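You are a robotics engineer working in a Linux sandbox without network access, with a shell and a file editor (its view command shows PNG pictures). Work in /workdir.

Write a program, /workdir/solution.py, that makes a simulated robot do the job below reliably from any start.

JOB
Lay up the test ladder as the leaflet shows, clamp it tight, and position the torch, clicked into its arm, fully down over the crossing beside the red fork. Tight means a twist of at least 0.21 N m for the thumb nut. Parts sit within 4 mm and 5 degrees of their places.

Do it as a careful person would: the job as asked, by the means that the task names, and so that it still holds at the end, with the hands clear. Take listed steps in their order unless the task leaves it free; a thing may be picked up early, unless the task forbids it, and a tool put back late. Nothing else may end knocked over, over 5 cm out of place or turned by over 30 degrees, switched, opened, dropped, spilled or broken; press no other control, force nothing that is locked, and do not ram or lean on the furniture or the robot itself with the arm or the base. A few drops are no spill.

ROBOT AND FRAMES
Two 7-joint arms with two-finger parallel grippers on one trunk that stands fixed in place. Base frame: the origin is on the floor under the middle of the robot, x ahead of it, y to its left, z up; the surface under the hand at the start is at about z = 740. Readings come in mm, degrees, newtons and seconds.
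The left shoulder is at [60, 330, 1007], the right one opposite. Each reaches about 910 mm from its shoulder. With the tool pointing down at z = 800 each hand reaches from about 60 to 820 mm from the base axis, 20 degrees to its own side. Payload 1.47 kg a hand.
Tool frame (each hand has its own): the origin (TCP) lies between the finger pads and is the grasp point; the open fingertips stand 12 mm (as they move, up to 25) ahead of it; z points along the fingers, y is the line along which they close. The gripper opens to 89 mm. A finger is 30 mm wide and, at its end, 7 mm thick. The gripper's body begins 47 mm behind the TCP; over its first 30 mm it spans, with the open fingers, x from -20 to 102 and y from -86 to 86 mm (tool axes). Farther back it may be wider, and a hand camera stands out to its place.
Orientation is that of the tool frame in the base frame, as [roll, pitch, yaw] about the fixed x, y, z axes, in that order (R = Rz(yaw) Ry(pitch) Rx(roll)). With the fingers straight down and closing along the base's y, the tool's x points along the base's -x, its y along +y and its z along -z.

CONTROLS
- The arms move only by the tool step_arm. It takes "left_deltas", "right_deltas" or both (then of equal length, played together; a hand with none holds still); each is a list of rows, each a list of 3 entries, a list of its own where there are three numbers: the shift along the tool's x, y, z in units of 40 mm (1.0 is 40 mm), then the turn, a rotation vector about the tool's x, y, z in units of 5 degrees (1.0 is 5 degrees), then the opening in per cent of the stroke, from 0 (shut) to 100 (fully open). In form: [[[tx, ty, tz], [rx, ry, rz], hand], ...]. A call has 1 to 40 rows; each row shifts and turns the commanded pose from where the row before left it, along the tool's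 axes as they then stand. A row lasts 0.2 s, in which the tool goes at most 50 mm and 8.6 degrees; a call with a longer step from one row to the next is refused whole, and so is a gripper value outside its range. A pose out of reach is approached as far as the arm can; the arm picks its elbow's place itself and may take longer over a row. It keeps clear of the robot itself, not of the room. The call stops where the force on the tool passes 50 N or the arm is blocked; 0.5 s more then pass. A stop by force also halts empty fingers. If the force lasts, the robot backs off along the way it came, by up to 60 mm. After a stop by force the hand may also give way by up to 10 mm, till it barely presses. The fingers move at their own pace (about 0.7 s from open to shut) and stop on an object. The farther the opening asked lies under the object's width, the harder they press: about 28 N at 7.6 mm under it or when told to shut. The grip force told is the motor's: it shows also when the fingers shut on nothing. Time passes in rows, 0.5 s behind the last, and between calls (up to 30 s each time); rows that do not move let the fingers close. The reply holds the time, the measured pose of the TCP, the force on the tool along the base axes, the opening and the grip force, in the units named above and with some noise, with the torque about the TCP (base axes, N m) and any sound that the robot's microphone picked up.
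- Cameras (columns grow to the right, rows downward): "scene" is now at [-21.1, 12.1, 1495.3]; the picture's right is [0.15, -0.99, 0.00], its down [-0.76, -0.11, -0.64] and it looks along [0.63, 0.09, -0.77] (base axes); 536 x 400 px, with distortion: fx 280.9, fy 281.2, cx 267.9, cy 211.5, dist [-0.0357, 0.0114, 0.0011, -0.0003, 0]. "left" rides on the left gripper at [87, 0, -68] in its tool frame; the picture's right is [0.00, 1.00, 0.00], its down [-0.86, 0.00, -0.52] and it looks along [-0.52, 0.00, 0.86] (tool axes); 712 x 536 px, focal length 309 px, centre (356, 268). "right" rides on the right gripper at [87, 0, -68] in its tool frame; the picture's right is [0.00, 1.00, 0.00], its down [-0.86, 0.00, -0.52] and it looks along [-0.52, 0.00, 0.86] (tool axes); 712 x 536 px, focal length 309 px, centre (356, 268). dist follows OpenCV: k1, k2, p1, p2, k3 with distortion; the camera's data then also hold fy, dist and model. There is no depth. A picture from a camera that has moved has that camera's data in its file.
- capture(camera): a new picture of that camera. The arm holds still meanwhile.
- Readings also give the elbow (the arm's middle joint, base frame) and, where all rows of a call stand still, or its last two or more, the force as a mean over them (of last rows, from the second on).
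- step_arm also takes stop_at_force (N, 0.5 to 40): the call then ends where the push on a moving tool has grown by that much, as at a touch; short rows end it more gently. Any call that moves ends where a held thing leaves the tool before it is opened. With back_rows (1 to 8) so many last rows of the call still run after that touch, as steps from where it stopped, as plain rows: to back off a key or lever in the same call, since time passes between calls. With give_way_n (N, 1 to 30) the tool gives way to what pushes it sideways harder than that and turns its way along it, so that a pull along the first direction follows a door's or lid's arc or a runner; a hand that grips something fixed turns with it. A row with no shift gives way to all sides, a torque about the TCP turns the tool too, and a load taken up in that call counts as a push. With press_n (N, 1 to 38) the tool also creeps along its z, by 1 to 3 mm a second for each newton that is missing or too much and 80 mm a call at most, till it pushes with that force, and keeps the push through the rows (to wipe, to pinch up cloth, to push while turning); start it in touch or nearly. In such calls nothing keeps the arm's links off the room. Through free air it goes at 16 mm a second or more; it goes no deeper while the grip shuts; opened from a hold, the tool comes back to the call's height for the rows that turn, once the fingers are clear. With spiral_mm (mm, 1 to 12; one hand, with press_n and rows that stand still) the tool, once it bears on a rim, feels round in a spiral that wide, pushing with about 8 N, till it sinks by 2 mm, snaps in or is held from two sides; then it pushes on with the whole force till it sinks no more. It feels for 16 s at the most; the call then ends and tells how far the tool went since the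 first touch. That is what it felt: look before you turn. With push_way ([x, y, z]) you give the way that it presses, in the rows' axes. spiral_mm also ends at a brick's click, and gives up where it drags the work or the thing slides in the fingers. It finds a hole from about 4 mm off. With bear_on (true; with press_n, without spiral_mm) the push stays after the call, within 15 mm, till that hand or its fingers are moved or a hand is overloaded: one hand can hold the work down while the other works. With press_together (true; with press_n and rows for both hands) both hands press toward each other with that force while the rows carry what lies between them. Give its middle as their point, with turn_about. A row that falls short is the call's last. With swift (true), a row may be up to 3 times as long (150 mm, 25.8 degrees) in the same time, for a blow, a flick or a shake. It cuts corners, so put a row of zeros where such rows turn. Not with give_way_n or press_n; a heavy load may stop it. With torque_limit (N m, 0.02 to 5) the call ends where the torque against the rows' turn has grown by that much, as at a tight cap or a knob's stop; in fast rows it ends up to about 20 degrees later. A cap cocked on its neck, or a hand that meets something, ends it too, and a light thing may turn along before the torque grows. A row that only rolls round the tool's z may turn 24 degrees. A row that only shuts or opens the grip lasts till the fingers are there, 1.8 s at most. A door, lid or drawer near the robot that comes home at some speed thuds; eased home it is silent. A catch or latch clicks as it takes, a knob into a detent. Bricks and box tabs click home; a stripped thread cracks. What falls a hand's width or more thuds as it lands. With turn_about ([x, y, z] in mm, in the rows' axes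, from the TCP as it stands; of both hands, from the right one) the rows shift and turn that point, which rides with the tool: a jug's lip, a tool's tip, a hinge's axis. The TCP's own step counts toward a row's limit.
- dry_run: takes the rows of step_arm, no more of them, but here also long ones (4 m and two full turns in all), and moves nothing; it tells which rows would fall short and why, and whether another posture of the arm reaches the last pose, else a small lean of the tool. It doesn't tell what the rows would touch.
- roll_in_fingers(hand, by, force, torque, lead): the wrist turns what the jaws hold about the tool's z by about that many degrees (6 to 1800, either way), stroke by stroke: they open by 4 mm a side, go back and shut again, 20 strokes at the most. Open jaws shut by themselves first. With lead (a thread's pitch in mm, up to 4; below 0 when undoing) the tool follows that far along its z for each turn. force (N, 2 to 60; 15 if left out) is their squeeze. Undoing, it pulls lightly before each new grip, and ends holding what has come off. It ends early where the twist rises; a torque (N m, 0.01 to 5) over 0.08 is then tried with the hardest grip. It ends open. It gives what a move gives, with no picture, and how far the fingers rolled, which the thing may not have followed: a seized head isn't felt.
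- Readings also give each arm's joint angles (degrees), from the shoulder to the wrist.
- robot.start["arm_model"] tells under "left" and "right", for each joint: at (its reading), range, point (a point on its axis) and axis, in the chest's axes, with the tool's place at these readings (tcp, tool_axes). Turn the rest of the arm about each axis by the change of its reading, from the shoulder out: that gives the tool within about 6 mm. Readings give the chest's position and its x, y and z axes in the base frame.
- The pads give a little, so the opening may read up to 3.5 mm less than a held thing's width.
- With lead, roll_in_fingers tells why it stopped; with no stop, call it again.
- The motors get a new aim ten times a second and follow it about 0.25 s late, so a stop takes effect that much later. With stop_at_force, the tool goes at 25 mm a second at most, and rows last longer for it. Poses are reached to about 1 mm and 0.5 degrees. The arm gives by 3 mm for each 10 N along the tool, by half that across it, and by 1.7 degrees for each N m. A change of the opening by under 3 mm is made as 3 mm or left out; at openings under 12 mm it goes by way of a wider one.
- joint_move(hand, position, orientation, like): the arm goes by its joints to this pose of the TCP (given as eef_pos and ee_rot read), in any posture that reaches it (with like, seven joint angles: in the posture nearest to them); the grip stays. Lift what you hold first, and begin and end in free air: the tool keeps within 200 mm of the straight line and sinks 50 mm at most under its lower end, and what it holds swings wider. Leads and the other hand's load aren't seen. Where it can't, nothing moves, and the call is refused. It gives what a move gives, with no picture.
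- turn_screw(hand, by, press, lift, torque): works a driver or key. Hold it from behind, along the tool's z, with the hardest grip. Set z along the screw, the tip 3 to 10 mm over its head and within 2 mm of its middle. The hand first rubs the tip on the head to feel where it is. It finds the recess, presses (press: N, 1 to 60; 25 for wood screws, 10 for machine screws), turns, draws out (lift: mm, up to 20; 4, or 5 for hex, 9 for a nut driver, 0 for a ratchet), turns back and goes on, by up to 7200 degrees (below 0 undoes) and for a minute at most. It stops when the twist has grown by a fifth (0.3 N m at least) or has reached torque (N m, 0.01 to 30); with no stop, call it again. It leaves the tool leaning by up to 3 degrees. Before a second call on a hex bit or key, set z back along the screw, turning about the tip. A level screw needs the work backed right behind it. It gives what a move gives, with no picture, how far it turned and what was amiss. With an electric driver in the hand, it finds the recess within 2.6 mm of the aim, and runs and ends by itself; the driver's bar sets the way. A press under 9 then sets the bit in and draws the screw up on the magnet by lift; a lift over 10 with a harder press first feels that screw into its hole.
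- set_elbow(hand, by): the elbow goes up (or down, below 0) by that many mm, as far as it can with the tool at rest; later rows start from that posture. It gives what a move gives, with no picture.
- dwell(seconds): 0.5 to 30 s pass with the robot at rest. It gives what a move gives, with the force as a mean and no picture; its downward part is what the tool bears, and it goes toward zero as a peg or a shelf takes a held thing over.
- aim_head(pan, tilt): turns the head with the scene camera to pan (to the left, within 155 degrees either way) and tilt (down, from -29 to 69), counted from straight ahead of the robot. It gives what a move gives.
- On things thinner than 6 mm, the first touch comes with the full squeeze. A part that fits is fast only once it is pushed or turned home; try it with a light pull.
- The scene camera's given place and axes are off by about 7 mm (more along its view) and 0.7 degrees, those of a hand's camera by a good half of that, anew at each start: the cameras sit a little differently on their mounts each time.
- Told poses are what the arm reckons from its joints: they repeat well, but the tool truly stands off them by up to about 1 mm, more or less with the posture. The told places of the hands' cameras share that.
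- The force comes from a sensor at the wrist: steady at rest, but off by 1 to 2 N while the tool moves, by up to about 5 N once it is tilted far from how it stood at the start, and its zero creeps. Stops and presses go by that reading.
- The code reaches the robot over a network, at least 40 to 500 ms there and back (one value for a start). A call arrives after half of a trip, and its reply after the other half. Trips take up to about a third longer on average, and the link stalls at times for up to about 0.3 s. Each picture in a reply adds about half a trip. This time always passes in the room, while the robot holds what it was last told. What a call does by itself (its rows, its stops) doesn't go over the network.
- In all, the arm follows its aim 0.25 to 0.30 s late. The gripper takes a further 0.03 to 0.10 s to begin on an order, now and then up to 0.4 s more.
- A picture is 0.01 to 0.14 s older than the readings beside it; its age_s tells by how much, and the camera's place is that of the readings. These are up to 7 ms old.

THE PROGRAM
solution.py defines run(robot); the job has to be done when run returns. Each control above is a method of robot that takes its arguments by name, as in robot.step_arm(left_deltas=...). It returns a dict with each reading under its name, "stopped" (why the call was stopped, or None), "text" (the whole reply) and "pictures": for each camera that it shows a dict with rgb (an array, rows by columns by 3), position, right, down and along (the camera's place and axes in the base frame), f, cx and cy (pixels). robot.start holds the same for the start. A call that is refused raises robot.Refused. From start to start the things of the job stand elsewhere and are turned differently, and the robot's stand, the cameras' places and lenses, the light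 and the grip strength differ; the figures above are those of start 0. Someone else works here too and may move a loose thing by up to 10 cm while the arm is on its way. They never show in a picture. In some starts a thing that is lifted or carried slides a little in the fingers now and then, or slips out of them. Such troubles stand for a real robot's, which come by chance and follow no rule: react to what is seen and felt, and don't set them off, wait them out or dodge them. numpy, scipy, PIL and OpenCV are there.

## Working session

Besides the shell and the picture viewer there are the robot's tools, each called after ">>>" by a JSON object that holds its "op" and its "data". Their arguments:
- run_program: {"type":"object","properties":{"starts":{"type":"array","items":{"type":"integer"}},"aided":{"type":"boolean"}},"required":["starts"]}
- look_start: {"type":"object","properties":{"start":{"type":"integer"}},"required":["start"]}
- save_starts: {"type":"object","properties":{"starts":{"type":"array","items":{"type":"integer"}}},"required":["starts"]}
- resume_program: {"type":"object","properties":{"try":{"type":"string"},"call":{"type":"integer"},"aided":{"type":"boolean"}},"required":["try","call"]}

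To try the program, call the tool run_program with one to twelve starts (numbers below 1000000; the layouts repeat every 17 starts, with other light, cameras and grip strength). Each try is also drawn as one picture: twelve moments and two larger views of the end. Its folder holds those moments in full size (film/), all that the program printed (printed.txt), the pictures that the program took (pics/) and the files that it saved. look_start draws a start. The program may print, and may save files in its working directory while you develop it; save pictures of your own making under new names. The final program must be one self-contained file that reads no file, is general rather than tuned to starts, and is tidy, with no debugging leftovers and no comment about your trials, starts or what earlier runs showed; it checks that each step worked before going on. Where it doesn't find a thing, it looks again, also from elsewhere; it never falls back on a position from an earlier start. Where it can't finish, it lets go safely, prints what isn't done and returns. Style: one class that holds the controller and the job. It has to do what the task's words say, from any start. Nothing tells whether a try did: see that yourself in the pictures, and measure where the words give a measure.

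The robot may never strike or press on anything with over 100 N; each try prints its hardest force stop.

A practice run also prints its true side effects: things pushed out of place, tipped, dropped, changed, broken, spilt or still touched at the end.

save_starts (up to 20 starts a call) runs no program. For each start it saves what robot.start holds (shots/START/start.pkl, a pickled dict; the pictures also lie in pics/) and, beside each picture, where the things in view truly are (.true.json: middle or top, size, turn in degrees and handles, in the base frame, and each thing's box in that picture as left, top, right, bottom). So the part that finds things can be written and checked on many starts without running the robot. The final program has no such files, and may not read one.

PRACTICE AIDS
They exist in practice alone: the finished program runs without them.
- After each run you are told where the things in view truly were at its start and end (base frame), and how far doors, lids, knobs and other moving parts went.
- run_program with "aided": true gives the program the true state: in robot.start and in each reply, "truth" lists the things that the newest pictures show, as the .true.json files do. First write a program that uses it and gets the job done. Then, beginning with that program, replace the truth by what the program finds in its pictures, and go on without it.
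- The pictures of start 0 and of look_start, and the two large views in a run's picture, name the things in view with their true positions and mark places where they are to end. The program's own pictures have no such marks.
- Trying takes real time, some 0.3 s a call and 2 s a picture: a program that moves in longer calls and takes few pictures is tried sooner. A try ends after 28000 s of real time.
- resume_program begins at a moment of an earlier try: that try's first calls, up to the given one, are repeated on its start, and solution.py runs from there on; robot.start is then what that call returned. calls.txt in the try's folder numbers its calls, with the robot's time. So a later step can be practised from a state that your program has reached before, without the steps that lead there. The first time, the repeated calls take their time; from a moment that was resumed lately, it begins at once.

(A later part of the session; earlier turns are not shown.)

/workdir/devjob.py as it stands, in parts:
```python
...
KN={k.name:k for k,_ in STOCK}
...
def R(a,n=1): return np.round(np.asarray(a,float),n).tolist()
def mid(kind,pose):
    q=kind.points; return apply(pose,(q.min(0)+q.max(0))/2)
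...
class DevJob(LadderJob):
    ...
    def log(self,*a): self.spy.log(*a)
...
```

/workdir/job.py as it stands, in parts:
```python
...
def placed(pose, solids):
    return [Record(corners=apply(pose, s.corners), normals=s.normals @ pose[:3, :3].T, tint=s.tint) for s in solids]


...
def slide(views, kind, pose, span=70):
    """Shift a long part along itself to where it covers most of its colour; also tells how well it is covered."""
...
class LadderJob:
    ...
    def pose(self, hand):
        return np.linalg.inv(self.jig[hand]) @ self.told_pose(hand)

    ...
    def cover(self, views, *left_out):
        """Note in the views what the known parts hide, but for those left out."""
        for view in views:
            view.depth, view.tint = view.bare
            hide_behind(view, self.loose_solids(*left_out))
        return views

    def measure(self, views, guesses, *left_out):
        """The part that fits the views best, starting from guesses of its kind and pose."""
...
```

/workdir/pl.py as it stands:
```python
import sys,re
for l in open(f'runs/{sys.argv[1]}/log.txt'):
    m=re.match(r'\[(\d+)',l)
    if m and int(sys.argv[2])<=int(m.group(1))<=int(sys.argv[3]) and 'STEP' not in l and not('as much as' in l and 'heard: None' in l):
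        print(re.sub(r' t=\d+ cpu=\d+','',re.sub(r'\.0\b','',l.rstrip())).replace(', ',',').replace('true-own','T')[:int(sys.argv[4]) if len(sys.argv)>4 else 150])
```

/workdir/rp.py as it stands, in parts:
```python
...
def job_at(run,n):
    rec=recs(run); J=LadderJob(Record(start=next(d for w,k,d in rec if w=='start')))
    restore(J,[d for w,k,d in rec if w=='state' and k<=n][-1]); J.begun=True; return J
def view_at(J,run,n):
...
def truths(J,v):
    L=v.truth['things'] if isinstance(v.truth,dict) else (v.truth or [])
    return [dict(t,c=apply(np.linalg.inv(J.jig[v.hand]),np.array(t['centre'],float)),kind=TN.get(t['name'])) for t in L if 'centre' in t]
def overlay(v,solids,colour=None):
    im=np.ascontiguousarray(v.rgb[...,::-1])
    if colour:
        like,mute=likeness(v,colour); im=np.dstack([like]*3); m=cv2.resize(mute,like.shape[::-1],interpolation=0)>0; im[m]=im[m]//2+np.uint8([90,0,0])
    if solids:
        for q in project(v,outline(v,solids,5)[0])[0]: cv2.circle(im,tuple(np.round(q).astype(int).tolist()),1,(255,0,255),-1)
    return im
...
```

```bash
cd /workdir && python3 pl.py 033_start30 545 930 200 | grep -v IMPROVISE
```

```text
[545]    step_arm stopped: stopped in row 8 (right hand): the held thing left the tool; the commanded pose is now the measured one heard: thud
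[545] SETBACK the right hand was stopped: stopped in row 8 (right hand): the held thing left the tool; the commanded pose is now the measured one < move travel travel deliver carry_out
[554] detect 2 views: missing {'nut': 1}
[560] detect 4 views: nut[175,-358,748]z[-0,0,-1]0.74 missing {}
[566] ring True [1.9,89.9] 0.1 [-134.1,-291.5]
[566] DRAG from [1.9,89.9] [1,4] 1
[575] steered [-50.2,-296.6,909.4] -> [-47.6,-296.5,909] goal [-47.6,-296.1] aim [-45,-294.7,909.4] [-2.9,-1.3,-0.1]
[577] dragged [0.8,4]
[584] ring True [0.8,4.4] 0.1 [-47.9,-296.6]
[597] confirm pin[1,115,767]z[0,-0,1]S sc 0.91 moved 0.8 [588,591,594,597] T [-0.7,0.2,0.1] tilt 0 yaw -80
[597] confirm pin[-59,101,768]z[0,-0,1]S sc 0.96 moved 0.3 [588,591,594,597] T [0.7,0.9,-0.7] tilt 0 yaw -166
[597] confirm pin[-60,-102,769]z[0,-0,1]S sc 0.93 moved 1.4 [588,591,594,597] T [1.4,0.3,-1.6] tilt 0 yaw 109
[597] confirm pin[0,-116,767]z[-0,-0,1]S sc 0.91 moved 0.3 [588,591,594,597] T [-0.7,0.1,-0.1] tilt 0 yaw 176
[597] confirm long bar[29,0,767]z[0,-1,0]S sc 0.95 moved 0.7 [588,591,594,597] T [-0.2,1.2,-0.2] tilt 0 yaw -90
[597] confirm rung[-35,129,778]z[0.96,0.28,-0]S sc 0.78 moved 0.3 [588,591,594,597] T [-1.4,0.1,0.1] tilt 0 yaw 106
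[597] confirm rung[-24,86,778]z[0.98,0.19,-0]S sc 0.73 moved 0.3 [588,591,594,597] T [0.1,0.2,-0.2] tilt 0 yaw 101
[597] confirm rung[-18,43,778]z[1,0.1,-0]S sc 0.73 moved 0.1 [588,591,594,597] T [-1.1,0.2,-0.4] tilt 0 yaw 96
[597] confirm rung[-16,1,778]z[1,-0,-0]S sc 0.72 moved 0.9 [588,591,594,597] T [-1.1,-0.1,-0.1] tilt 0 yaw 90
[597] confirm rung[-18,-44,779]z[1,-0.1,-0]S sc 0.77 moved 0.2 [588,591,594,597] T [-1,0.2,-0.8] tilt 0 yaw 84
[597] confirm rung[-26,-87,778]z[0.98,-0.19,-0]S sc 0.72 moved 0.8 [588,591,594,597] T [-0.5,0.3,0.3] tilt 0 yaw 79
[597] confirm rung[-35,-129,779]z[0.96,-0.28,-0]S sc 0.81 moved 0.2 [588,591,594,597] T [-0.3,1.1,-0.9] tilt 0 yaw 74
[597] confirm strap[-16,-0,787]z[0,-1,0]S sc 0.88 moved 0.5 [588,591,594,597] T [-1,-0.3,0.3] tilt 0 yaw -90
[597] confirm nut[-46,164,807]z[0,0,1]S sc 0.85 moved 2 [588,591,594,597] T [-0.2,-0.1,0.8] tilt 0 yaw 94
[597] PLAN nut[175,-358,748]z[-0,0,-1] ASIDE->[-44,-500,756] r C189 [t56 g42 c31] [t34 g39 c9 d0]
[604] confirm nut[175,-357,748]z[-0,-0,-1] sc 0.90 moved 1 [601,604] T [-0.2,0.4,-1.5] tilt 180 yaw 27
[609] took nut[175,-357,748]z[-0,-0,-1] ASIDE->[-44,-500,756] r C52 [t56 g42 c30] [t34 g39 c10 d0] gap 28.4
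[611]    step_arm stopped: stopped in row 14 (right hand): the held thing left the tool; the commanded pose is now the measured one heard: None
[611] SETBACK the right hand was stopped: stopped in row 14 (right hand): the held thing left the tool; the commanded pose is now the measured one < move travel travel deliver carry_out
[619] detect 2 views: nut[-5,-424,748]z[0,-0,-1]0.87 missing {}
[632] confirm pin[1,116,767]z[0,-0,1]S sc 0.91 moved 0.2 [623,626,629,632] T [-0.6,0.1,0.2] tilt 0 yaw -80
[632] confirm pin[-59,101,768]z[0,-0,1]S sc 0.94 moved 0.4 [623,626,629,632] T [0.6,0.6,-0.4] tilt 0 yaw -166
[632] confirm pin[-59,-102,768]z[0,-0,1]S sc 0.93 moved 0.4 [623,626,629,632] T [1.1,0.3,-1.3] tilt 0 yaw 109
[632] confirm pin[1,-116,767]z[-0,0,1]S sc 0.86 moved 0.5 [623,626,629,632] T [-1,0.2,0.2] tilt 0 yaw 176
[632] confirm long bar[30,0,767]z[0,-1,0]S sc 0.97 moved 0.6 [623,626,629,632] T [-0.4,1.4,0.3] tilt 0 yaw -90
[632] confirm rung[-35,130,777]z[0.96,0.28,-0]S sc 0.80 moved 1 [623,626,629,632] T [-1.2,-0.2,1] tilt 0 yaw 106
[632] confirm rung[-25,87,778]z[0.98,0.19,0]S sc 0.72 moved 0.5 [623,626,629,632] T [0.2,-0.2,-0] tilt 0 yaw 101
[632] confirm rung[-18,43,779]z[1,0.1,-0]S sc 0.73 moved 0.4 [623,626,629,632] T [-1.1,0.4,-0.6] tilt 0 yaw 96
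[632] confirm rung[-16,1,778]z[1,-0,-0]S sc 0.74 moved 0 [623,626,629,632] T [-1.1,-0.1,-0.1] tilt 0 yaw 90
[632] confirm rung[-18,-44,778]z[1,-0.1,-0]S sc 0.78 moved 0.4 [623,626,629,632] T [-1,0.2,-0.4] tilt 0 yaw 84
[632] confirm rung[-26,-87,778]z[0.98,-0.19,-0]S sc 0.71 moved 0.2 [623,626,629,632] T [-0.5,0.4,0.1] tilt 0 yaw 79
[632] confirm rung[-35,-129,778]z[0.96,-0.28,-0]S sc 0.82 moved 0.7 [623,626,629,632] T [-0.3,1,-0.2] tilt 0 yaw 74
[632] confirm strap[-16,-0,786]z[0,-1,0]S sc 0.91 moved 0.6 [623,626,629,632] T [-1.2,-0.2,0.7] tilt 0 yaw -90
[632] confirm nut[-46,164,807]z[0,0,1]S sc 0.85 moved 0.1 [623,626,629,632] T [-0.2,-0.2,0.8] tilt 0 yaw 94
[632] lose nut[-5,-424,748]z[0,-0,-1]
[639] detect 2 views: nut[-4,-423,753]z[-0.04,-0.44,-0.9]0.83 missing {}
[639] PLAN nut[-4,-423,753]z[-0.04,-0.44,-0.9] ASIDE->[-44,-500,756] r C173 [t37 g42 c21] [t28 g39 c6 d0]
[645] confirm nut[-4,-423,749]z[0,0,-1] sc 0.77 moved 11.7 [642,645] T [-0,0.4,-1.6] tilt 180 yaw 2
[645] lose nut[-4,-423,749]z[0,0,-1]
[651] detect 2 views: nut[-4,-423,749]z[-0,0,-1]0.81 missing {}
[657] ring True [0.8,4.5] 0 [-48.1,-296.4]
[657] DRAG from [0.8,4.5] [85,50] 1
[665] steered [8,-113.4,909.5] -> [8.5,-110.6,909.3] goal [8.8,-110.9] aim [9.9,-107.9,909.5] [-1.8,-4.2,-0.2]
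[667] dragged [84.9,50.4]
[673] ring True [85,49.9] 0 [8.9,-110.9]
[673] PLAN nut[-4,-423,749]z[-0,0,-1] ASIDE->[-44,-500,756] r C205 [t56 g42 c52] [t34 g39 c9 d0]
[682] confirm nut[-4,-424,749]z[-0,-0,-1] sc 0.80 moved 0.4 [677,682] T [0,0.7,-1.6] tilt 180 yaw 2
[690] ring True [85.1,50] 0 [8.9,-110.8]
[690] DRAG from [85.1,50] [1,4] 1
[695] steered [-47.7,-295.5,908.9] -> [-47.7,-295.5,908.9] goal [-47.6,-296.1] aim [-47.6,-296.1,909.5] [-3.6,3,2]
[697] dragged [1.3,3.8]
[706] ring True [1.2,4.3] 0 [-48.1,-295.7]
[706] lose nut[-4,-424,749]z[-0,-0,-1]
[714] detect 2 views: nut[-4,-424,749]z[0,-0,-1]0.79 missing {}
[722] ring True [1.3,4.3] 0.1 [-48.2,-295.5]
[722] DRAG from [1.3,4.3] [85,50] 1
[732] steered [7.2,-114.2,909.5] -> [9.1,-110.9,909.6] goal [8.8,-110.9] aim [10.9,-106.4,909.4] [-3.3,-4.2,-0.2]
[734] dragged [85.1,49.9]
[740] ring True [85.2,50.5] 0 [9.2,-110.3]
[740] PLAN nut[-4,-424,749]z[0,-0,-1] ASIDE->[-44,-500,756] r C231 [t56 g35 c59] [t34 g39 c8 d0]
[750] confirm nut[-4,-423,749]z[-0,-0,-1] sc 0.83 moved 0.6 [745,750] T [-0.1,0.6,-1.6] tilt 180 yaw 2
[758] ring True [85.2,50.6] 0 [9.2,-110.2]
[758] DRAG from [85.2,50.6] [1,4] 1
[764] steered [-49.3,-295.9,909] -> [-47.7,-296.5,908.8] goal [-47.6,-296.1] aim [-46.4,-296.3,909.5] [-3.6,2.9,-0.4]
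[766] dragged [0.8,4.2]
[775] ring True [0.7,4.7] 0.2 [-48.2,-296.6]
[775] lose nut[-4,-423,749]z[-0,-0,-1]
[783] detect 2 views: nut[-4,-423,751]z[-0.04,-0.32,-0.95]0.85 missing {}
[783] PLAN nut[-4,-423,751]z[-0.04,-0.32,-0.95] ASIDE->[-44,-500,756] r C183 [t44 g42 c30] [t28 g39 c9 d0]
[792] confirm nut[-5,-424,749]z[-0,-0,-1] sc 0.82 moved 8.1 [787,792] T [0.3,0.8,-1.6] tilt 180 yaw 2
[792] lose nut[-5,-424,749]z[-0,-0,-1]
[800] detect 2 views: nut[-5,-424,751]z[0.25,0.14,-0.96]0.78 missing {}
[800] SETBACK a nut cannot be moved < make_room work_on advance step step
[800] lose nut[-5,-424,751]z[0.25,0.14,-0.96]
[806] detect 2 views: nut[-5,-424,751]z[0.27,0.1,-0.96]0.78 missing {}
[806] SETBACK a nut cannot be moved < make_room work_on advance step step
[806] lose nut[-5,-424,751]z[0.27,0.1,-0.96]
[812] detect 2 views: nut[-5,-424,750]z[0.24,0.17,-0.95]0.80 missing {}
[812] SETBACK a nut cannot be moved < make_room work_on advance step step
[812] lose nut[-5,-424,750]z[0.24,0.17,-0.95]
[818] detect 2 views: nut[-5,-424,751]z[0.17,0.12,-0.98]0.76 missing {}
[818] SETBACK a nut cannot be moved < make_room work_on advance step step
[818] lose nut[-5,-424,751]z[0.17,0.12,-0.98]
[824] detect 2 views: nut[-5,-424,751]z[0.11,0.18,-0.98]0.78 missing {}
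[824] SETBACK a nut cannot be moved < make_room work_on advance step step
[824] lose nut[-5,-424,751]z[0.11,0.18,-0.98]
[830] detect 2 views: nut[-4,-423,750]z[-0.23,-0.11,-0.97]0.75 missing {}
[830] NUDGE nut[-4,-423,750]z[-0.23,-0.11,-0.97] gap 0 way [22,12,0] right [7,-423,785] [-0,0,-1]
[832] lose nut[-4,-423,750]z[-0.23,-0.11,-0.97]
[843] detect 2 views: nut[6,-418,751]z[-0.07,-0.32,-0.94]0.83 missing {}
[843] PLAN nut[6,-418,751]z[-0.07,-0.32,-0.94] ASIDE->[-44,-500,756] r C180 [t44 g42 c28] [t28 g39 c8 d0]
[849] confirm nut[6,-419,749]z[-0,-0,-1] sc 0.85 moved 8.3 [846,849]
[849] lose nut[6,-419,749]z[-0,-0,-1]
[855] detect 2 views: nut[6,-418,749]z[-0,0,-1]0.84 missing {}
[855] PLAN nut[6,-418,749]z[-0,0,-1] ASIDE->[-44,-500,756] r C200 [t56 g42 c48] [t34 g39 c9 d0]
[861] confirm nut[6,-418,749]z[-0,-0,-1] sc 0.85 moved 0.8 [858,861]
[861] lose nut[6,-418,749]z[-0,-0,-1]
[867] detect 2 views: nut[6,-418,751]z[-0.24,-0.11,-0.97]0.80 missing {}
[867] NUDGE nut[6,-418,751]z[-0.24,-0.11,-0.97] gap 0 way [22,12,0] right [16,-413,786] [-0,-0,-1]
[869] lose nut[6,-418,751]z[-0.24,-0.11,-0.97]
[880] detect 2 views: nut[18,-412,750]z[0.24,0.11,-0.96]0.84 missing {}
[880] lose nut[18,-412,750]z[0.24,0.11,-0.96]
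[886] detect 2 views: nut[19,-412,749]z[0,-0,-1]0.85 missing {}
[886] PLAN nut[19,-412,749]z[0,-0,-1] ASIDE->[-44,-500,756] r C206 [t62 g42 c52] [t28 g39 c8 d0]
[893] confirm nut[18,-412,748]z[-0,-0,-1] sc 0.91 moved 0.7 [889,893] T [-0.4,1.1,-1.5] tilt 180 yaw 2
[898] took nut[18,-412,748]z[-0,-0,-1] ASIDE->[-44,-500,756] r C66 [t62 g42 c47] [t28 g39 c8 d0] gap 29
[907] confirm nut[-41,-501,754]z[-0.01,-1,0.01] sc 0.79 moved 3.7 [904,907] T [0,0.3,-1.1] tilt 90 yaw 0
[907] PLAN nut[-41,-501,754]z[-0.01,-1,0.01]->[-46,-163,808] r C68 [t27 g42 c21] [t62 g39 c35 d0]
[913] confirm nut[-41,-501,755]z[-0.01,-1,0] sc 0.68 moved 1.3 [910,913] T [-0.1,0.2,-2.2] tilt 90 yaw 0
[918] took nut[-41,-501,755]z[-0.01,-1,0]->[-46,-163,808] r C59 [t36 g42 c11] [t54 g39 c38 d0] gap 29
[923] felt short 6.6 at [-57,-155,832] F [-0.5,-0.8,0.8]
[924]    step_arm stopped: stopped in row 4 (right hand): it sank and bears again,or is held from two sides; the commanded pose is now the measured one heard: None
[924] EASED 5.5 -> -0.5
```

```bash
cd /workdir && cat src/b1_view.py | sed -n 1,150p; cat t24.py
```

```text
# ---------------------------------------------------------------- pictures

def make_view(picture):
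    told = np.eye(4)
    told[:3] = np.column_stack([picture[key] for key in ("right", "down", "along", "position")])
    rgb = np.asarray(picture["rgb"])
    lens = np.array([[picture["f"], 0, picture["cx"]], [0, picture.get("fy", picture["f"]), picture["cy"]], [0, 0, 1]])
    if picture.get("dist") is not None:
        rgb = cv2.undistort(rgb, lens, np.asarray(picture["dist"], float))
    return Record(rgb=rgb, told=told, pose=told, focal=np.diag(lens)[:2], centre=lens[:2, 2] - 0.5, maps={})


def project(view, points):
    """Pixels and depths of points."""
    local = (points - view.pose[:3, 3]) @ view.pose[:3, :3]
    return local[..., :2] / np.maximum(local[..., 2:], 1.0) * view.focal + view.centre, local[..., 2]


def rays_through(view, pixels):
    """Rays of depth one."""
    flat = (pixels - view.centre) / view.focal
    return np.concatenate([flat, np.ones_like(flat[..., :1])], -1) @ view.pose[:3, :3].T


def at_height(view, pixels, height):
    rays = rays_through(view, pixels)
    return view.pose[:3, 3] + rays * ((height - view.pose[2, 3]) / np.minimum(rays[..., 2], -1e-3))[..., None]


def sample(image, pixels, outside=0, blend=True):
    """The image's values at a two-dimensional array of pixels."""
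    return cv2.remap(image, np.clip(pixels, -9e3, 9e3).astype(np.float32), None,
                     cv2.INTER_LINEAR if blend else cv2.INTER_NEAREST, borderValue=[outside] * 4)


def render(view, solids):
    """Depth and tint of the solids in this view, at half its size."""
    height, width = view.rgb.shape[0] // 2, view.rgb.shape[1] // 2
    rays = rays_through(view, np.dstack(np.meshgrid(np.arange(width), np.arange(height))) * 2 + 0.5)
    depth, tint = np.full((height, width), 5e3, np.float32), np.full((height, width), OTHER, np.uint8)
    for solid in solids:
        pixels, depths = project(view, solid.corners)
        left, top = np.clip(pixels.min(0) / 2 - 1, 0, (width, height)).astype(int)
        right, bottom = np.clip(pixels.max(0) / 2 + 2, 0, (width, height)).astype(int)
        if depths.min() < 1 < depths.max():
            left, top, right, bottom = 0, 0, width, height
        window = np.s_[top:bottom, left:right]
        if depths.max() > 1 and depth[window].size:
            hits = hit_depths(view.pose[:3, 3], rays[window].reshape(-1, 3), solid).reshape(depth[window].shape)
            tint[window][hits < depth[window]] = solid.tint
            depth[window] = np.minimum(depth[window], hits)
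    return depth, tint


def hide_behind(view, solids):
    """Note in a view what these solids hide."""
    depth, tint = render(view, solids)
    view.tint = np.where(depth < view.depth + 5, tint, view.tint)
    view.depth = np.minimum(view.depth, cv2.erode(depth, np.ones((3, 3))))


def shades(rgb):
    """Brightness, redness and blueness on a logarithmic scale; the last two are measured against green."""
    red, green, blue = cv2.split(np.log(rgb.astype(np.float32) + 6))
    return green, red - green, blue - green


def outline(view, solids, spacing):
    """Points on the silhouette of convex solids, and the silhouette's outward normals there."""
    points, normals, hulls = [np.zeros((0, 3))], [np.zeros((0, 2))], []
    for solid in solids:
        pixels, depths = project(view, solid.corners)
        if depths.min() < 15:
            continue
        first = cv2.convexHull(pixels.astype(np.float32), returnPoints=False).ravel()
        second = np.roll(first, -1)
        sides = pixels[second] - pixels[first]
        lengths = np.maximum(np.linalg.norm(sides, axis=1), 1e-6)
        outward = sides[:, ::-1] * (1, -1) / lengths[:, None]
        ends = np.cumsum(lengths)
        marks = np.arange(spacing / 2, ends[-1], spacing)
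        side = np.searchsorted(ends, marks)
        back = ((ends[side] - marks) / lengths[side])[:, None]
        points.append(solid.corners[second[side]] * (1 - back) + solid.corners[first[side]] * back)
        normals.append(outward[side])
        hulls.append((outward, dot(outward, pixels[first])))
    points, normals = np.concatenate(points), np.concatenate(normals)
    beyond = project(view, points)[0] + normals
    free = np.ones(len(points), bool)
    for outward, offsets in hulls:
        free &= (beyond @ outward.T - offsets).max(1) > 0.3
    return points[free], normals[free]


def find_edges(view, solids, colour, reach, spacing, slack=2.0):
    """Where the picture shows the unhidden silhouette of the solids, within `reach` pixels of its place."""
    like, mute = likeness(view, colour)
    points, normals = outline(view, solids, spacing)
    pixels, depths = project(view, points)
    if len(points):
        probes = pixels[:, None] + normals[:, None] * np.array([-1.0, 3.0])[:, None]
        open_to_view = sample(view.depth, probes / 2 - 0.25, blend=False).min(1) > depths - 4
        open_to_view &= sample(mute, probes / 2 - 0.25, 1, blend=False)[:, 1] == 0
        points, normals, pixels = points[open_to_view], normals[open_to_view], pixels[open_to_view]
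    if not len(points):
        nothing = np.zeros(0)
        return Record(points=points, normals=normals, pixels=pixels, offsets=nothing, strength=nothing,
                      borne=nothing, due=nothing)
    steps = np.arange(-reach - 4, reach + 5)
    profiles = sample(like, pixels[:, None] + normals[:, None] * steps[:, None]).astype(np.float32) / 255
    kernel = np.array([[0.5, 1, 1, 0, -1, -1, -0.5]], np.float32) / 2.5
    drops = cv2.filter2D(profiles, -1, kernel)[:, 3:-3]
    best = 1 + np.argmax(drops[:, 1:-1] * (1 - 0.35 * (steps[4:-4] / reach) ** 2), 1)
    before, peak, after = (drops[np.arange(len(best)), best + k] for k in (-1, 0, 1))
    offsets = best - reach - 1 + np.clip((after - before) / np.maximum(4 * peak - 2 * before - 2 * after, 1e-3), -1, 1)
    strength = ramp(peak, 0.15, 0.6)
    in_shadow = (colour in ("dark", "black")) * ramp(profiles[:, reach + 1:reach + 8].min(1), 0.3, 0.7)
    return Record(points=points, normals=normals, pixels=pixels + normals * offsets[:, None], offsets=offsets,
                  strength=strength, borne=strength * np.exp(-(offsets / slack) ** 2), due=1 - 0.75 * in_shadow)


def match_jig(view):
    """The jig's rough pose in the base frame by the colours of plate, rail and bench, and how well they match."""
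    cell = 6.0
    xs, ys = np.arange(-100, 1200, cell), np.arange(-1100, 1100, cell)
    pixels = project(view, np.dstack([*np.meshgrid(xs, ys, indexing="ij"), np.full((len(xs), len(ys)), PLATE)]))[0]
    light, red, blue = shades(cv2.blur(view.rgb, (3, 3)))
    layers = np.dstack([0.3 * light, -(red + blue), 0.6 * (blue - red)])
    seen = sample(np.ones_like(light), pixels)[..., None]
    plan = sample(layers - np.median(layers, (0, 1)), pixels) * seen
    grid = np.dstack(np.meshgrid(*[np.arange(-45, 46) * cell] * 2, indexing="ij"))
    best = (-1.0, None)
    for yaw in range(-45, 46, 3):
        x, y = np.moveaxis(grid @ turn(Z, yaw)[:2, :2], 2, 0)
        pattern = np.zeros((*x.shape, 3), np.float32)
        pattern[:] = 0.0, 0.45, 0.05
        pattern[(x > -139) & (x < 91) & (abs(y) < 210)] = 0.12, 0.05, 0.0
        pattern[(x > 118) & (x < 160) & (y > -178) & (y < 202)] = -0.05, 0.15, 0.55
        known = (x > -185) & (x < 200) & (abs(y) < 235)
        pattern = (pattern - pattern[known].mean(0)) * known[..., None]
        scores = cv2.matchTemplate(plan, pattern, cv2.TM_CCORR) / np.sum(pattern ** 2)
        row, column = np.unravel_index(scores.argmax(), scores.shape)
        if scores.max() > best[0]:
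            best = float(scores.max()), shift(xs[row + 45], ys[column + 45], 0) @ turn(Z, yaw)
    return best
from rp import *
import sys
run=sys.argv[1]; J=job_at(run,int(sys.argv[2])); tgt=np.array(eval(sys.argv[3]),float); colour=sys.argv[4]
ims=[]
for n in map(int,sys.argv[5:]):
    v=near_view(J,run,n); J.cover([v]); q=project(v,tgt[None])[0][0]
    a=overlay(v,None); b=overlay(v,None,colour)
    for im in (a,b): cv2.circle(im,tuple(np.round(q).astype(int).tolist()),40,(255,0,255),1)
    ims.append(cv2.resize(np.vstack([a,b]),None,fx=.6,fy=.6,interpolation=cv2.INTER_AREA)); print(v.n,R(v.pose[:3,3],0),q)
cv2.imwrite('o.png',np.hstack(ims))
```

```bash
cd /workdir && cat src/b2_colour.py
```

```text
def match_leaflet(views):
    """Where behind the jig the leaflet's lower and side edges stand out most from the bench, and how much."""
    rim = [(y, 0, 0, 1) for y in range(-195, 196, 30)]
    rim += [(210 * side, up, -side, 0) for side in (1, -1) for up in range(15, 120, 17)]
    inner, outer = (apply(turn(Y, 30), np.array([(0, y + step * dy, up + step * dz) for y, up, dy, dz in rim]))
                    for step in (7.0, -7.0))
    outer[outer[:, 2] < 0] = outer[outer[:, 2] < 0] * Y - 8 * X
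    places, best = np.array([(x, y, BENCH) for x, y in product(range(170, 330, 5), range(-90, 250, 7))]), (0.0, None)
    for yaw in range(-16, 17, 2):
        scores = np.zeros(len(places))
        for view in views:
            (paper, seen), (bench, also_seen) = (colour_at(view, "plate", places[:, None] + apply(turn(Z, yaw), points))
                                                 for points in (inner, outer))
            scores += np.sum((paper - bench) * seen * also_seen, 1)
        if scores.max() > best[0]:
            best = scores.max(), shift(*places[scores.argmax()]) @ turn(Z, yaw)
    return best


def colour_balance(view):
    """By how much this picture's shades differ from those of bench and plate in neutral light; None if unseen."""
    layers = np.dstack(shades(view.rgb[::2, ::2]))
    offsets = np.concatenate([layers[view.tint == tint] - usual for tint, usual in USUAL_SHADES.items()])
    return np.median(offsets, 0) if len(offsets) > 4000 else None


def colour_maps(view):
    """For each colour: how like it each pixel is, and the fixtures that cannot be told from it."""
    light, red, blue = (layer - float(offset) for layer, offset in zip(shades(view.rgb), view.balance))
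    on_plate = cv2.resize(view.bare[1], light.shape[::-1], interpolation=cv2.INTER_NEAREST) == GREY
    warmth, square = red + 0.35 * blue, np.ones((3, 3))
    grey = ramp(red, -0.25, -0.15) * ramp(red, 0.14, 0.04) * ramp(blue, -0.65, -0.45) * ramp(blue, 0.15, 0.05)
    relief = cv2.morphologyEx(cv2.GaussianBlur(light, (0, 0), 0.6), cv2.MORPH_GRADIENT, square)
    relief = cv2.erode(cv2.dilate(relief, square), square, iterations=2)
    ribbed = ramp(relief, 0.05, 0.13) * ramp(cv2.dilate(light, square, iterations=2), 4.8, 5.0)
    brass = ramp(0.2 * ramp(light, 5.2, 5.5) - blue, 0.3, 0.6) * ramp(warmth, 0.05, -0.06)
    shade = cv2.morphologyEx(light, cv2.MORPH_CLOSE, np.ones((29, 29))) - light
    return {"plate": (ramp(red + blue, -0.42, -0.14), (GREY, BLUE, RED, DARK, STEEL, OTHER)),
            "rail": (ramp(blue, -0.1, 0.3), (GREY, BLUE, RED, DARK, STEEL, OTHER)),
            "hole": (ramp(shade, 0.12, 0.55), (GREEN, BLUE, RED, DARK, STEEL, OTHER)),
            "brass": (brass, (OTHER,)),
            "rust": (ramp(red, -0.1, 0.18) * ramp(warmth, -0.12, 0) * ramp(red, 0.6, 0.45), (OTHER,)),
            "dark": (grey * np.where(on_plate, ramp(light, 4.9, 4.45), 1), (DARK, STEEL, OTHER)),
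            "silver": (grey * np.where(on_plate, ribbed, 1), (DARK, STEEL, OTHER)),
            "blue": (ramp(blue, -0.03, 0.25), (BLUE, OTHER)),
            "red": (np.maximum(ramp(warmth, 0.15, 0.5), brass), (RED,)),
            "black": (ramp(light, 4.75, 4.35) * ramp(abs(blue + 0.1), 0.45, 0.3) * ramp(red, 0.3, 0.15), (DARK, OTHER))}


def likeness(view, colour):
    """How like this colour each pixel is, and a half-size map of where known things make that meaningless."""
    if not view.maps:
        view.maps = {name: ((255 * like).astype(np.uint8), np.isin(np.arange(256), tints).astype(np.uint8))
                     for name, (like, tints) in colour_maps(view).items()}
    like, mute = view.maps[colour]
    return like, cv2.LUT(view.tint, mute)


def colour_at(view, colour, points):
    """How like the colour the view shows a two-dimensional array of points, and which of them it tells about."""
    like, mute = likeness(view, colour)
    pixels, depths = project(view, points)
    seen = (sample(view.depth, pixels / 2 - 0.25, blend=False) > depths - 8) & (depths > 30)
    return sample(like, pixels) / 255, seen & (sample(mute, pixels / 2 - 0.25, 1, blend=False) == 0)


def support(edge_sets):
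    """The share of the expected outline that the pictures bear out; little is due where dark borders on shadow."""
    return sum(edges.borne.sum() for edges in edge_sets) / (5 + sum(edges.due.sum() for edges in edge_sets))


def slide(views, kind, pose, span=70):
    """Shift a long part along itself to where it covers most of its colour; also tells how well it is covered."""
    half = int(kind.half)
    line = apply(pose, spine(kind, np.arange(-half - span, half + span + 1)))[None]
    likes, seen = np.array([colour_at(view, kind.colour, line) for view in views])[:, :, 0].transpose(1, 0, 2)
    gains, counts = (np.convolve(values.sum(0), np.ones(2 * half + 1), "valid") for values in ((likes - 0.5) * seen, seen))
    best = int(np.argmax(gains - 0.08 * np.abs(np.arange(-span, span + 1))))
    return pose @ along(kind, best - span), 0.5 + gains[best] / (counts[best] + 5)


def fit(views, kind, pose, reaches, spread=(15, 15, 15, 30, 30, 30)):
    """Move a part till its outline lies on the edges in the views, searching each of `reaches` (mm) in turn.

    `spread` tells how far it may shift along, and turn about, its own axes. Returns its pose and support.
    """
    moved, found = np.zeros(6), []
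    for reach in reaches:
        solids, rows, offsets, weights, found = placed(pose, kind.shown), [], [], [], []
        for view in views:
            scale = view.focal[0] / max(project(view, pose[:3, 3])[1], 60.0)
            edges = find_edges(view, solids, kind.colour, int(np.clip(reach * scale, 3, 24)), kind.grain * scale,
                               max(2.0, 1.3 * scale))
            local = (edges.points - view.pose[:3, 3]) @ view.pose[:3, :3]
            rates = np.column_stack([edges.normals, -dot(edges.normals, local[:, :2] / local[:, 2:])]) * view.focal[0] / local[:, 2:]
            rates = rates @ view.pose[:3, :3].T @ pose[:3, :3]
            rows.append(np.hstack([rates, np.radians(np.cross(apply(np.linalg.inv(pose), edges.points), rates))]))
            offsets.append(edges.offsets)
            weights.append(np.column_stack([edges.strength, np.full(len(rates), max(0.8, reach * scale / 3))]))
            found.append(edges)
        rows, offsets, (strength, slack) = np.concatenate(rows), np.concatenate(offsets), np.concatenate(weights).T
        step, stiffness = np.zeros(6), 4 / np.square(spread)
        for _ in range(3):
            trust = strength / (1 + ((rows @ step - offsets) / slack) ** 2) / slack ** 2
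            step = np.linalg.solve(rows.T * trust @ rows + np.diag(stiffness), rows.T * trust @ offsets - stiffness * moved)
        pose, moved = pose @ shift(*step[:3]) @ turn(step[3:]), moved + step
    return pose, support(found)


def wrong_side_up(views, pose):
    """How much the faces that a nut shows speak against this pose: its top is plain, its underside has a collar."""
    angles, radii = np.meshgrid(np.radians(np.arange(0, 360, 20)), np.arange(6.0, 12.1))
    votes = []
    for view in views:
        facing = dot(unit(view.pose[:3, 3] - pose[:3, 3]), pose[:3, 2])
        face = apply(pose, np.dstack([radii * np.cos(angles), radii * np.sin(angles), 0 * radii + (8.5 if facing > 0 else -5)]))
        like, seen = colour_at(view, "brass", face)
        if abs(facing) > 0.6 and np.mean(seen & (like > 0.5)) > 0.6:
            light = shades(sample(view.rgb, project(view, face)[0]))[0]
            steps = np.abs(light[2:] - light[:-2]).max(0)[(seen & (like > 0.5)).mean(0) > 0.7]
            rough = ramp(np.median(steps), 0.06, 0.14) if len(steps) else 0.5
            votes.append(rough if facing > 0 else 1 - rough)
    return np.mean(votes) if votes else 0.3


def best_views(views, point, count=3):
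    """Those views that see the point from near by and from different sides."""
    seeing, chosen = [], []
    for view in views:
        pixel, depth = project(view, point)
        if depth > 40 and sample(view.depth, pixel[None, None] / 2 + NEIGHBOURS, blend=False).mean() > depth - 25:
            seeing.append((depth, view))
    while seeing and len(chosen) < count:
        rays = [point - view.pose[:3, 3] for view in chosen]
        costs = [depth + 4 * max([0] + [35 - angle_between(ray, point - view.pose[:3, 3]) for ray in rays]) for depth, view in seeing]
        chosen.append(seeing.pop(int(np.argmin(costs)))[1])
    return chosen


def ground_plan(lift):
    """Points of a level grid over the bench, this high over bench, plate and rail."""
    xs, ys = np.meshgrid(np.arange(BENCH_X[0] - 15, 340, CELL), np.arange(-660, 660, CELL), indexing="ij")
    return np.dstack([xs, ys, ground_height(xs, ys) + lift])


def colour_plan(views, colour, ground):
    """How like the colour the views show each point of the ground plan; steep, near views count most."""
    total, weight = np.zeros((2, *ground.shape[:2]), np.float32)
    for view in views:
        like, seen = colour_at(view, colour, ground)
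        distances = np.linalg.norm(ground - view.pose[:3, 3], axis=-1)
        share = seen * ((view.pose[2, 3] - ground[..., 2]) / distances) ** 6 * (250 / distances) ** 2
        total += share * like
        weight += share
    return total / (weight + 0.02)


def footprint_peaks(plan, kind, count):
    """Cells and headings at which the part, lying flat, covers most of its colour and stands out from what is beside it."""
    flat = apply(LYING, np.concatenate([skin([solid], 2) for solid in kind.shown]))[:, :2]
    half = int(np.abs(flat).max() / CELL) + 5
    best, headings = np.zeros_like(plan), np.zeros_like(plan)
    for heading in kind.headings:
        cells = np.round(flat @ turn(Z, heading)[:2, :2].T / CELL).astype(int) + half
        inside = np.zeros((2 * half + 1,) * 2, np.float32)
        inside[cells[:, 0], cells[:, 1]] = 1
        beside = cv2.dilate(inside, np.ones((5, 5))) - cv2.dilate(inside, np.ones((3, 3)))
        scores = cv2.filter2D(plan, -1, inside / inside.sum() - 0.7 * beside / beside.sum(), borderType=cv2.BORDER_CONSTANT)
        headings[scores > best], best = heading, np.maximum(best, scores)
    peaks = np.argwhere((best == cv2.dilate(best, np.ones((5, 5)))) & (best > 0.12))
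    return [(tuple(cell), headings[tuple(cell)]) for cell in sorted(peaks, key=lambda cell: -best[tuple(cell)])[:count]]


def blob_peaks(plan, count):
    smooth = cv2.GaussianBlur(plan, (0, 0), 1.5) - 0.8 * cv2.GaussianBlur(plan, (0, 0), 6)
    peaks = np.argwhere((smooth == cv2.dilate(smooth, np.ones((7, 7)))) & (smooth > 0.07))
    return [tuple(cell) for cell in sorted(peaks, key=lambda cell: -smooth[tuple(cell)])[:count]]


def overlap(first, second):
    """The share of the first part that lies where the second is."""
    gaps = cKDTree(apply(second.pose, second.kind.points)).query(apply(first.pose, first.kind.points[::3]), distance_upper_bound=5)[0]
    return np.mean(gaps < 5)
```

```bash
cd /workdir && cat > t30.py <<'E'
from rp import *
run='033_start25'
J=job_at(run,189)
bar=next(p for p in J.parts if p.kind is LONG_BAR)
V=[view_at(J,run,n) for n in (194,197)]
J.cover(V,bar)
f=J.measure(V,[(bar.kind,bar.pose)],bar)
print(R(bar.pose),R(f.pose,2),f.score)
p1=fit(V,bar.kind,bar.pose,(10,7,4))[0]; print('rough',R(p1[:3,3]))
p2=fit(V,bar.kind,p1,(5,3))[0]; print('2',R(p2[:3,3]))
p3,_=slide(V,bar.kind,p2); print('slide',R(p3[:3,3]),_)
p4=fit(V,bar.kind,p3,(4,3,2,1.5)); print('4',R(p4[0][:3,3]),p4[1])
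ims=[np.vstack([overlay(v,placed(f.pose,bar.kind.solids)),overlay(v,None,'rust')]) for v in V]
cv2.imwrite('o.png',np.hstack(ims))
E
python3 t30.py
```

```text
[[0.0, -0.0, -1.0, 29.5], [-0.9, 0.4, -0.0, 421.4], [0.4, 0.9, 0.0, 759.2], [0.0, 0.0, 0.0, 1.0]] [[0.03, -0.02, -1.0, 23.74], [-0.92, 0.4, -0.03, 421.1], [0.4, 0.92, -0.01, 760.25], [0.0, 0.0, 0.0, 1.0]] 0.7797315071287383
rough [29.3, 421.6, 760.6]
2 [29.3, 421.6, 760.6]
slide [21.3, 421.3, 760.5] 0.9933133005524193
4 [23.7, 421.1, 760.2] 0.7797315071287383
```

View /workdir/o.png

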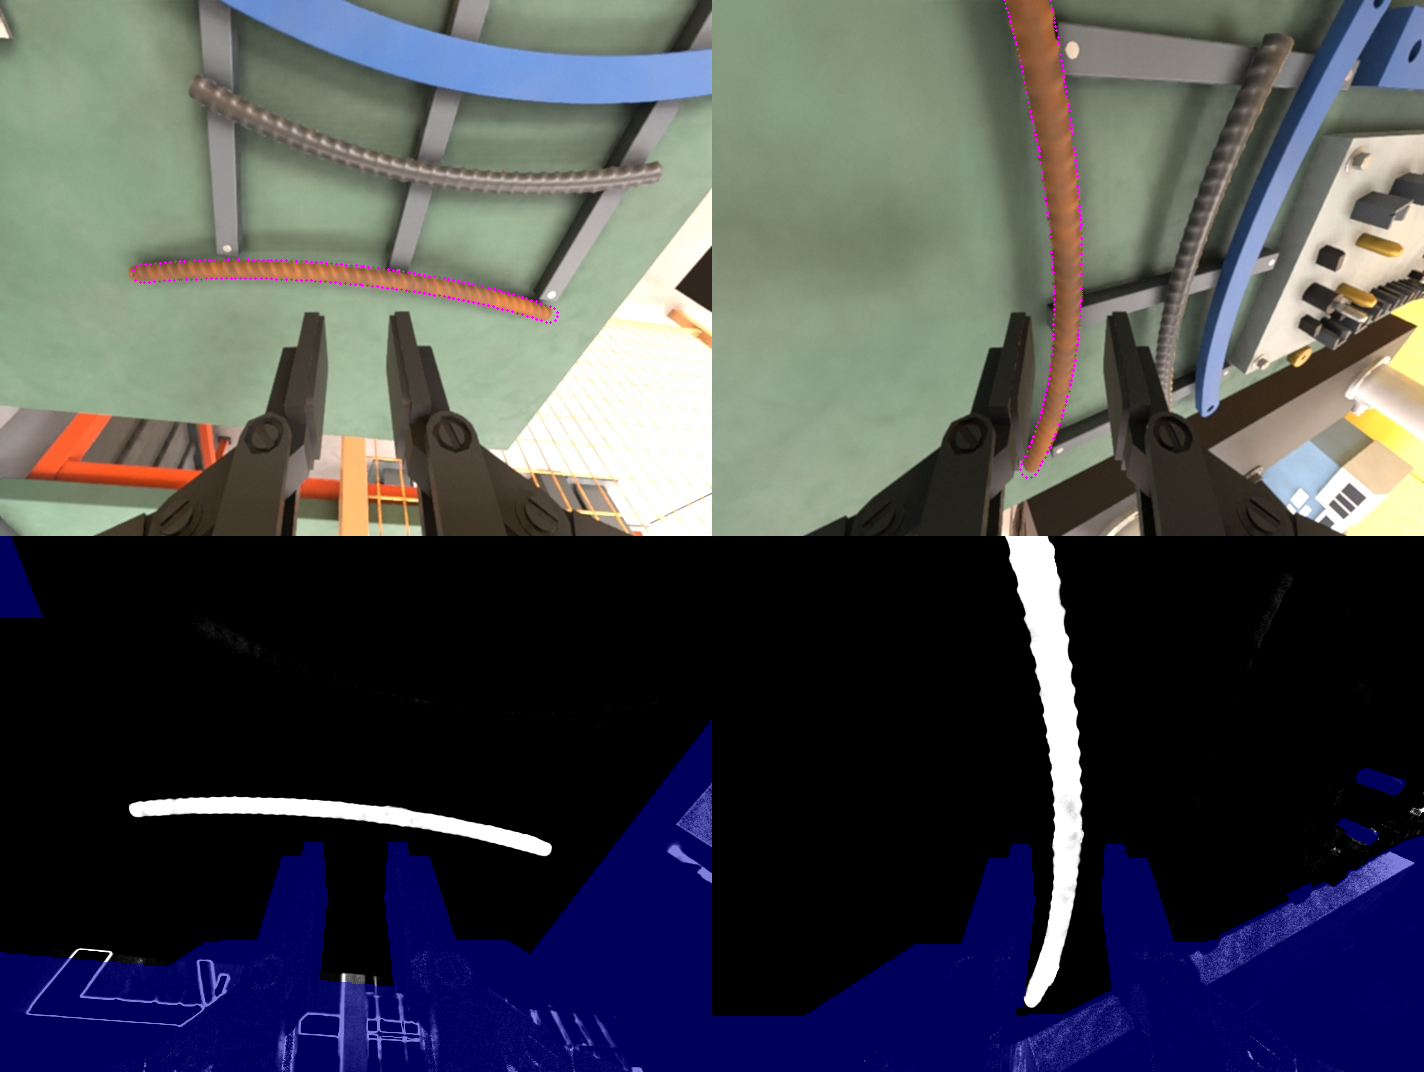

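```bash
cd /workdir && cat dev.py | head -70; ls runs/033_start25; grep -m3 "confirm long" runs/033_start25/log.txt
```

```text
"""Development wrapper: logs, keeps pictures and truth."""
import sys, time, pickle, traceback
sys.path.insert(0, '/workdir')
import numpy as np, cv2
import job
from job import *

def pack(view):
    d = {k: v for k, v in vars(view).items() if k not in ('rgb', 'maps', 'depth', 'tint', 'bare')}
    d['png'] = cv2.imencode('.png', view.rgb)[1]
    return d

def unpack(d):
    v = Record(**{k: x for k, x in d.items() if k != 'png'})
    v.rgb = cv2.imdecode(d['png'], 1); v.maps = {}
    return v

class Spy:
    def __init__(self, robot):
        self._r = robot; self.start = robot.start; self.Refused = robot.Refused
        self.n = 0; self.truth = robot.start.get('truth'); self.t = robot.start.get('time', 0); self.npic = 0
        self.f = open('log.txt', 'w', buffering=1); self.g = open('trace.txt', 'w', buffering=1)
        np.set_printoptions(suppress=True, linewidth=200)
    def log(self, *a):
        print(f'[{self.n} t={self.t:.0f} cpu={time.process_time():.0f}]', *a, file=self.f)
    def __getattr__(self, name):
        fn = getattr(self._r, name)
        def call(**k):
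            r = fn(**k); self.n += 1
            self.t = r.get('time', self.t)
            if name == 'capture': self.truth = r.get('truth'); self.npic += 1
            if name != 'capture':
                brief = {a: (len(b) if a.endswith('deltas') else b) for a, b in k.items()}
                h = k.get('hand') or ('left' if 'left_deltas' in k else 'right')
                if name == 'dry_run': print(self.n, name, brief, r['text'][:300].replace('\n', ' | '), file=self.g)
                else: print(self.n, f't={self.t:.1f}', name, brief, *[r.get(h + a) for a in ('_eef_pos', '_ee_rot', '_ft_force', '_finger_gap', '_joint angles', '_elbow')], [(a, b) for a, b in r.items() if b and not a.startswith(('left_', 'right_', 'chest', 'head', 'text', 'time', 'truth', 'pictures'))], file=self.g)
            if r.get('stopped') or r.get('heard'):
                self.log('  ', name, 'stopped:', r.get('stopped'), 'heard:', r.get('heard'))
            return r
        return call
calls.txt
film
film.png
log.txt
meta.pkl
pics
printed.txt
solution.py
trace.txt
[197 t=344 cpu=68] confirm long bar[24.0, 421.0, 760.0]z[-1.0, -0.03, -0.01] sc 0.78 moved 6.6 [194, 197] true-own [5.6, 0.3, -1.1] tilt 25 yaw -178.0
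```

```bash
cd /workdir && cat > t31.py <<'E'
from rp import *
import re,sys,job,types
def variant(J,V,bar,mode):
    kind=bar.kind; p=fit(V,kind,bar.pose,(10,7,4))[0]; p=fit(V,kind,p,(5,3))[0]
    if mode=='noslide': return fit(V,kind,p,(4,3,2,1.5))
    q,_=slide(V,kind,p)
    if mode=='old': return fit(V,kind,q,(4,3,2,1.5))
    if mode=='wide': return fit(V,kind,q,(10,6,4,3,2,1.5))
    if mode=='wideonly': return fit(V,kind,fit(V,kind,q,(12,8,5),(.1,.1,30,.1,30,.1))[0],(4,3,2,1.5))
    if mode=='both': return max(fit(V,kind,p,(4,3,2,1.5)),fit(V,kind,q,(4,3,2,1.5)),key=lambda f:f[1])
modes=['old','noslide','wide','wideonly','both']; E={}
for run in sys.argv[1:]:
    L=open(f'runs/{run}/log.txt').read().splitlines()
    for i,l in enumerate(L):
        m=re.match(r'\[(\d+) .*?\] confirm (long bar|short bar|strap|rung)\[([^\]]*)\]z\[[^\]]*\] sc .* \[(\d+), (\d+)\] true',l)
        if not m: continue
        n=int(m[1]); kind=KN[m[2]]; c=np.array(eval(m[3]))
        if kind is RUNG and n%3: continue
        J=job_at(run,n-1); C=[p for p in J.parts if p.kind is kind and np.linalg.norm(p.pose[:3,3]-c)<12]
        if not C: continue
        bar=C[0]; V=J.cover([view_at(J,run,int(m[k])) for k in (4,5)],bar)
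        T=[t['c'] for t in truths(J,V[1]) if t['kind'] is kind]
        if not T: continue
        out=[]
        for mode in modes:
            p,s=variant(J,V,bar,mode); d=min((t-mid(kind,p) for t in T),key=np.linalg.norm); out.append(d@p[:3,2])
        E.setdefault(kind.name,[]).append(out)
        if max(map(abs,out))>2.5: print(run,n,kind.name,R(out),flush=True)
for k,e in E.items(): e=np.abs(e); print(k,len(e),modes,'rms',R(np.sqrt((e**2).mean(0)),2),'max',R(e.max(0)))
E
(python3 t31.py $(ls runs | grep "^033_") > /tmp/a.txt 2>&1 &  python3 t31.py $(ls runs | grep "^032_\|^028_") > /tmp/b.txt 2>&1; wait); cat /tmp/a.txt /tmp/b.txt
```

```text
033_start25 197 long bar [-5.6, -0.1, -3.1, -1.8, -5.6]
033_start28 222 long bar [-5.0, -0.1, -0.4, -0.1, -0.1]
033_start43 199 strap [2.5, 2.5, 2.6, 2.5, 2.5]
long bar 12 ['old', 'noslide', 'wide', 'wideonly', 'both'] rms [2.28, 0.72, 1.16, 0.88, 1.78] max [5.6, 2.0, 3.1, 2.0, 5.6]
short bar 12 ['old', 'noslide', 'wide', 'wideonly', 'both'] rms [0.53, 0.71, 0.47, 0.71, 0.73] max [1.0, 1.9, 1.0, 1.9, 1.9]
rung 29 ['old', 'noslide', 'wide', 'wideonly', 'both'] rms [0.72, 0.72, 0.74, 0.74, 0.72] max [1.5, 1.5, 1.6, 1.6, 1.5]
strap 11 ['old', 'noslide', 'wide', 'wideonly', 'both'] rms [0.86, 0.85, 0.87, 0.84, 0.86] max [2.5, 2.5, 2.6, 2.5, 2.5]
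028_start11 250 long bar [-7.1, 0.3, 0.2, 0.3, 0.3]
028_start13 219 short bar [-3.7, 0.1, 0.2, 0.1, 0.1]
028_start3 761 short bar [-0.4, -7.0, -0.5, -0.5, -0.4]
028_start8 435 rung [-2.5, -2.6, -2.5, -2.6, -2.5]
032_start17 335 short bar [4.2, -1.3, -1.3, -1.3, -1.3]
032_start20 268 long bar [9.3, 1.4, 1.8, 1.6, 1.4]
032_start20 274 long bar [11.3, 1.3, 1.3, 0.8, 1.3]
032_start20 366 short bar [4.7, 0.8, 0.9, 0.9, 0.8]
032_start20 554 strap [-2.5, -2.5, -2.6, -2.5, -2.5]
032_start22 214 long bar [-5.0, 0.8, 0.3, 0.8, 0.8]
032_start26 280 long bar [6.3, 0.3, 0.2, 0.4, 0.3]
032_start29 209 long bar [-7.7, -1.2, -1.8, -1.3, -1.2]
long bar 28 ['old', 'noslide', 'wide', 'wideonly', 'both'] rms [3.82, 0.93, 0.97, 0.93, 0.95] max [11.3, 1.5, 1.8, 1.6, 1.5]
short bar 26 ['old', 'noslide', 'wide', 'wideonly', 'both'] rms [1.66, 1.69, 0.86, 0.99, 0.95] max [4.7, 7.0, 2.2, 2.2, 2.2]
rung 53 ['old', 'noslide', 'wide', 'wideonly', 'both'] rms [0.81, 0.79, 0.78, 0.8, 0.8] max [2.5, 2.6, 2.5, 2.6, 2.5]
strap 29 ['old', 'noslide', 'wide', 'wideonly', 'both'] rms [1.03, 1.08, 1.07, 1.08, 1.03] max [2.5, 2.5, 2.6, 2.5, 2.5]
```

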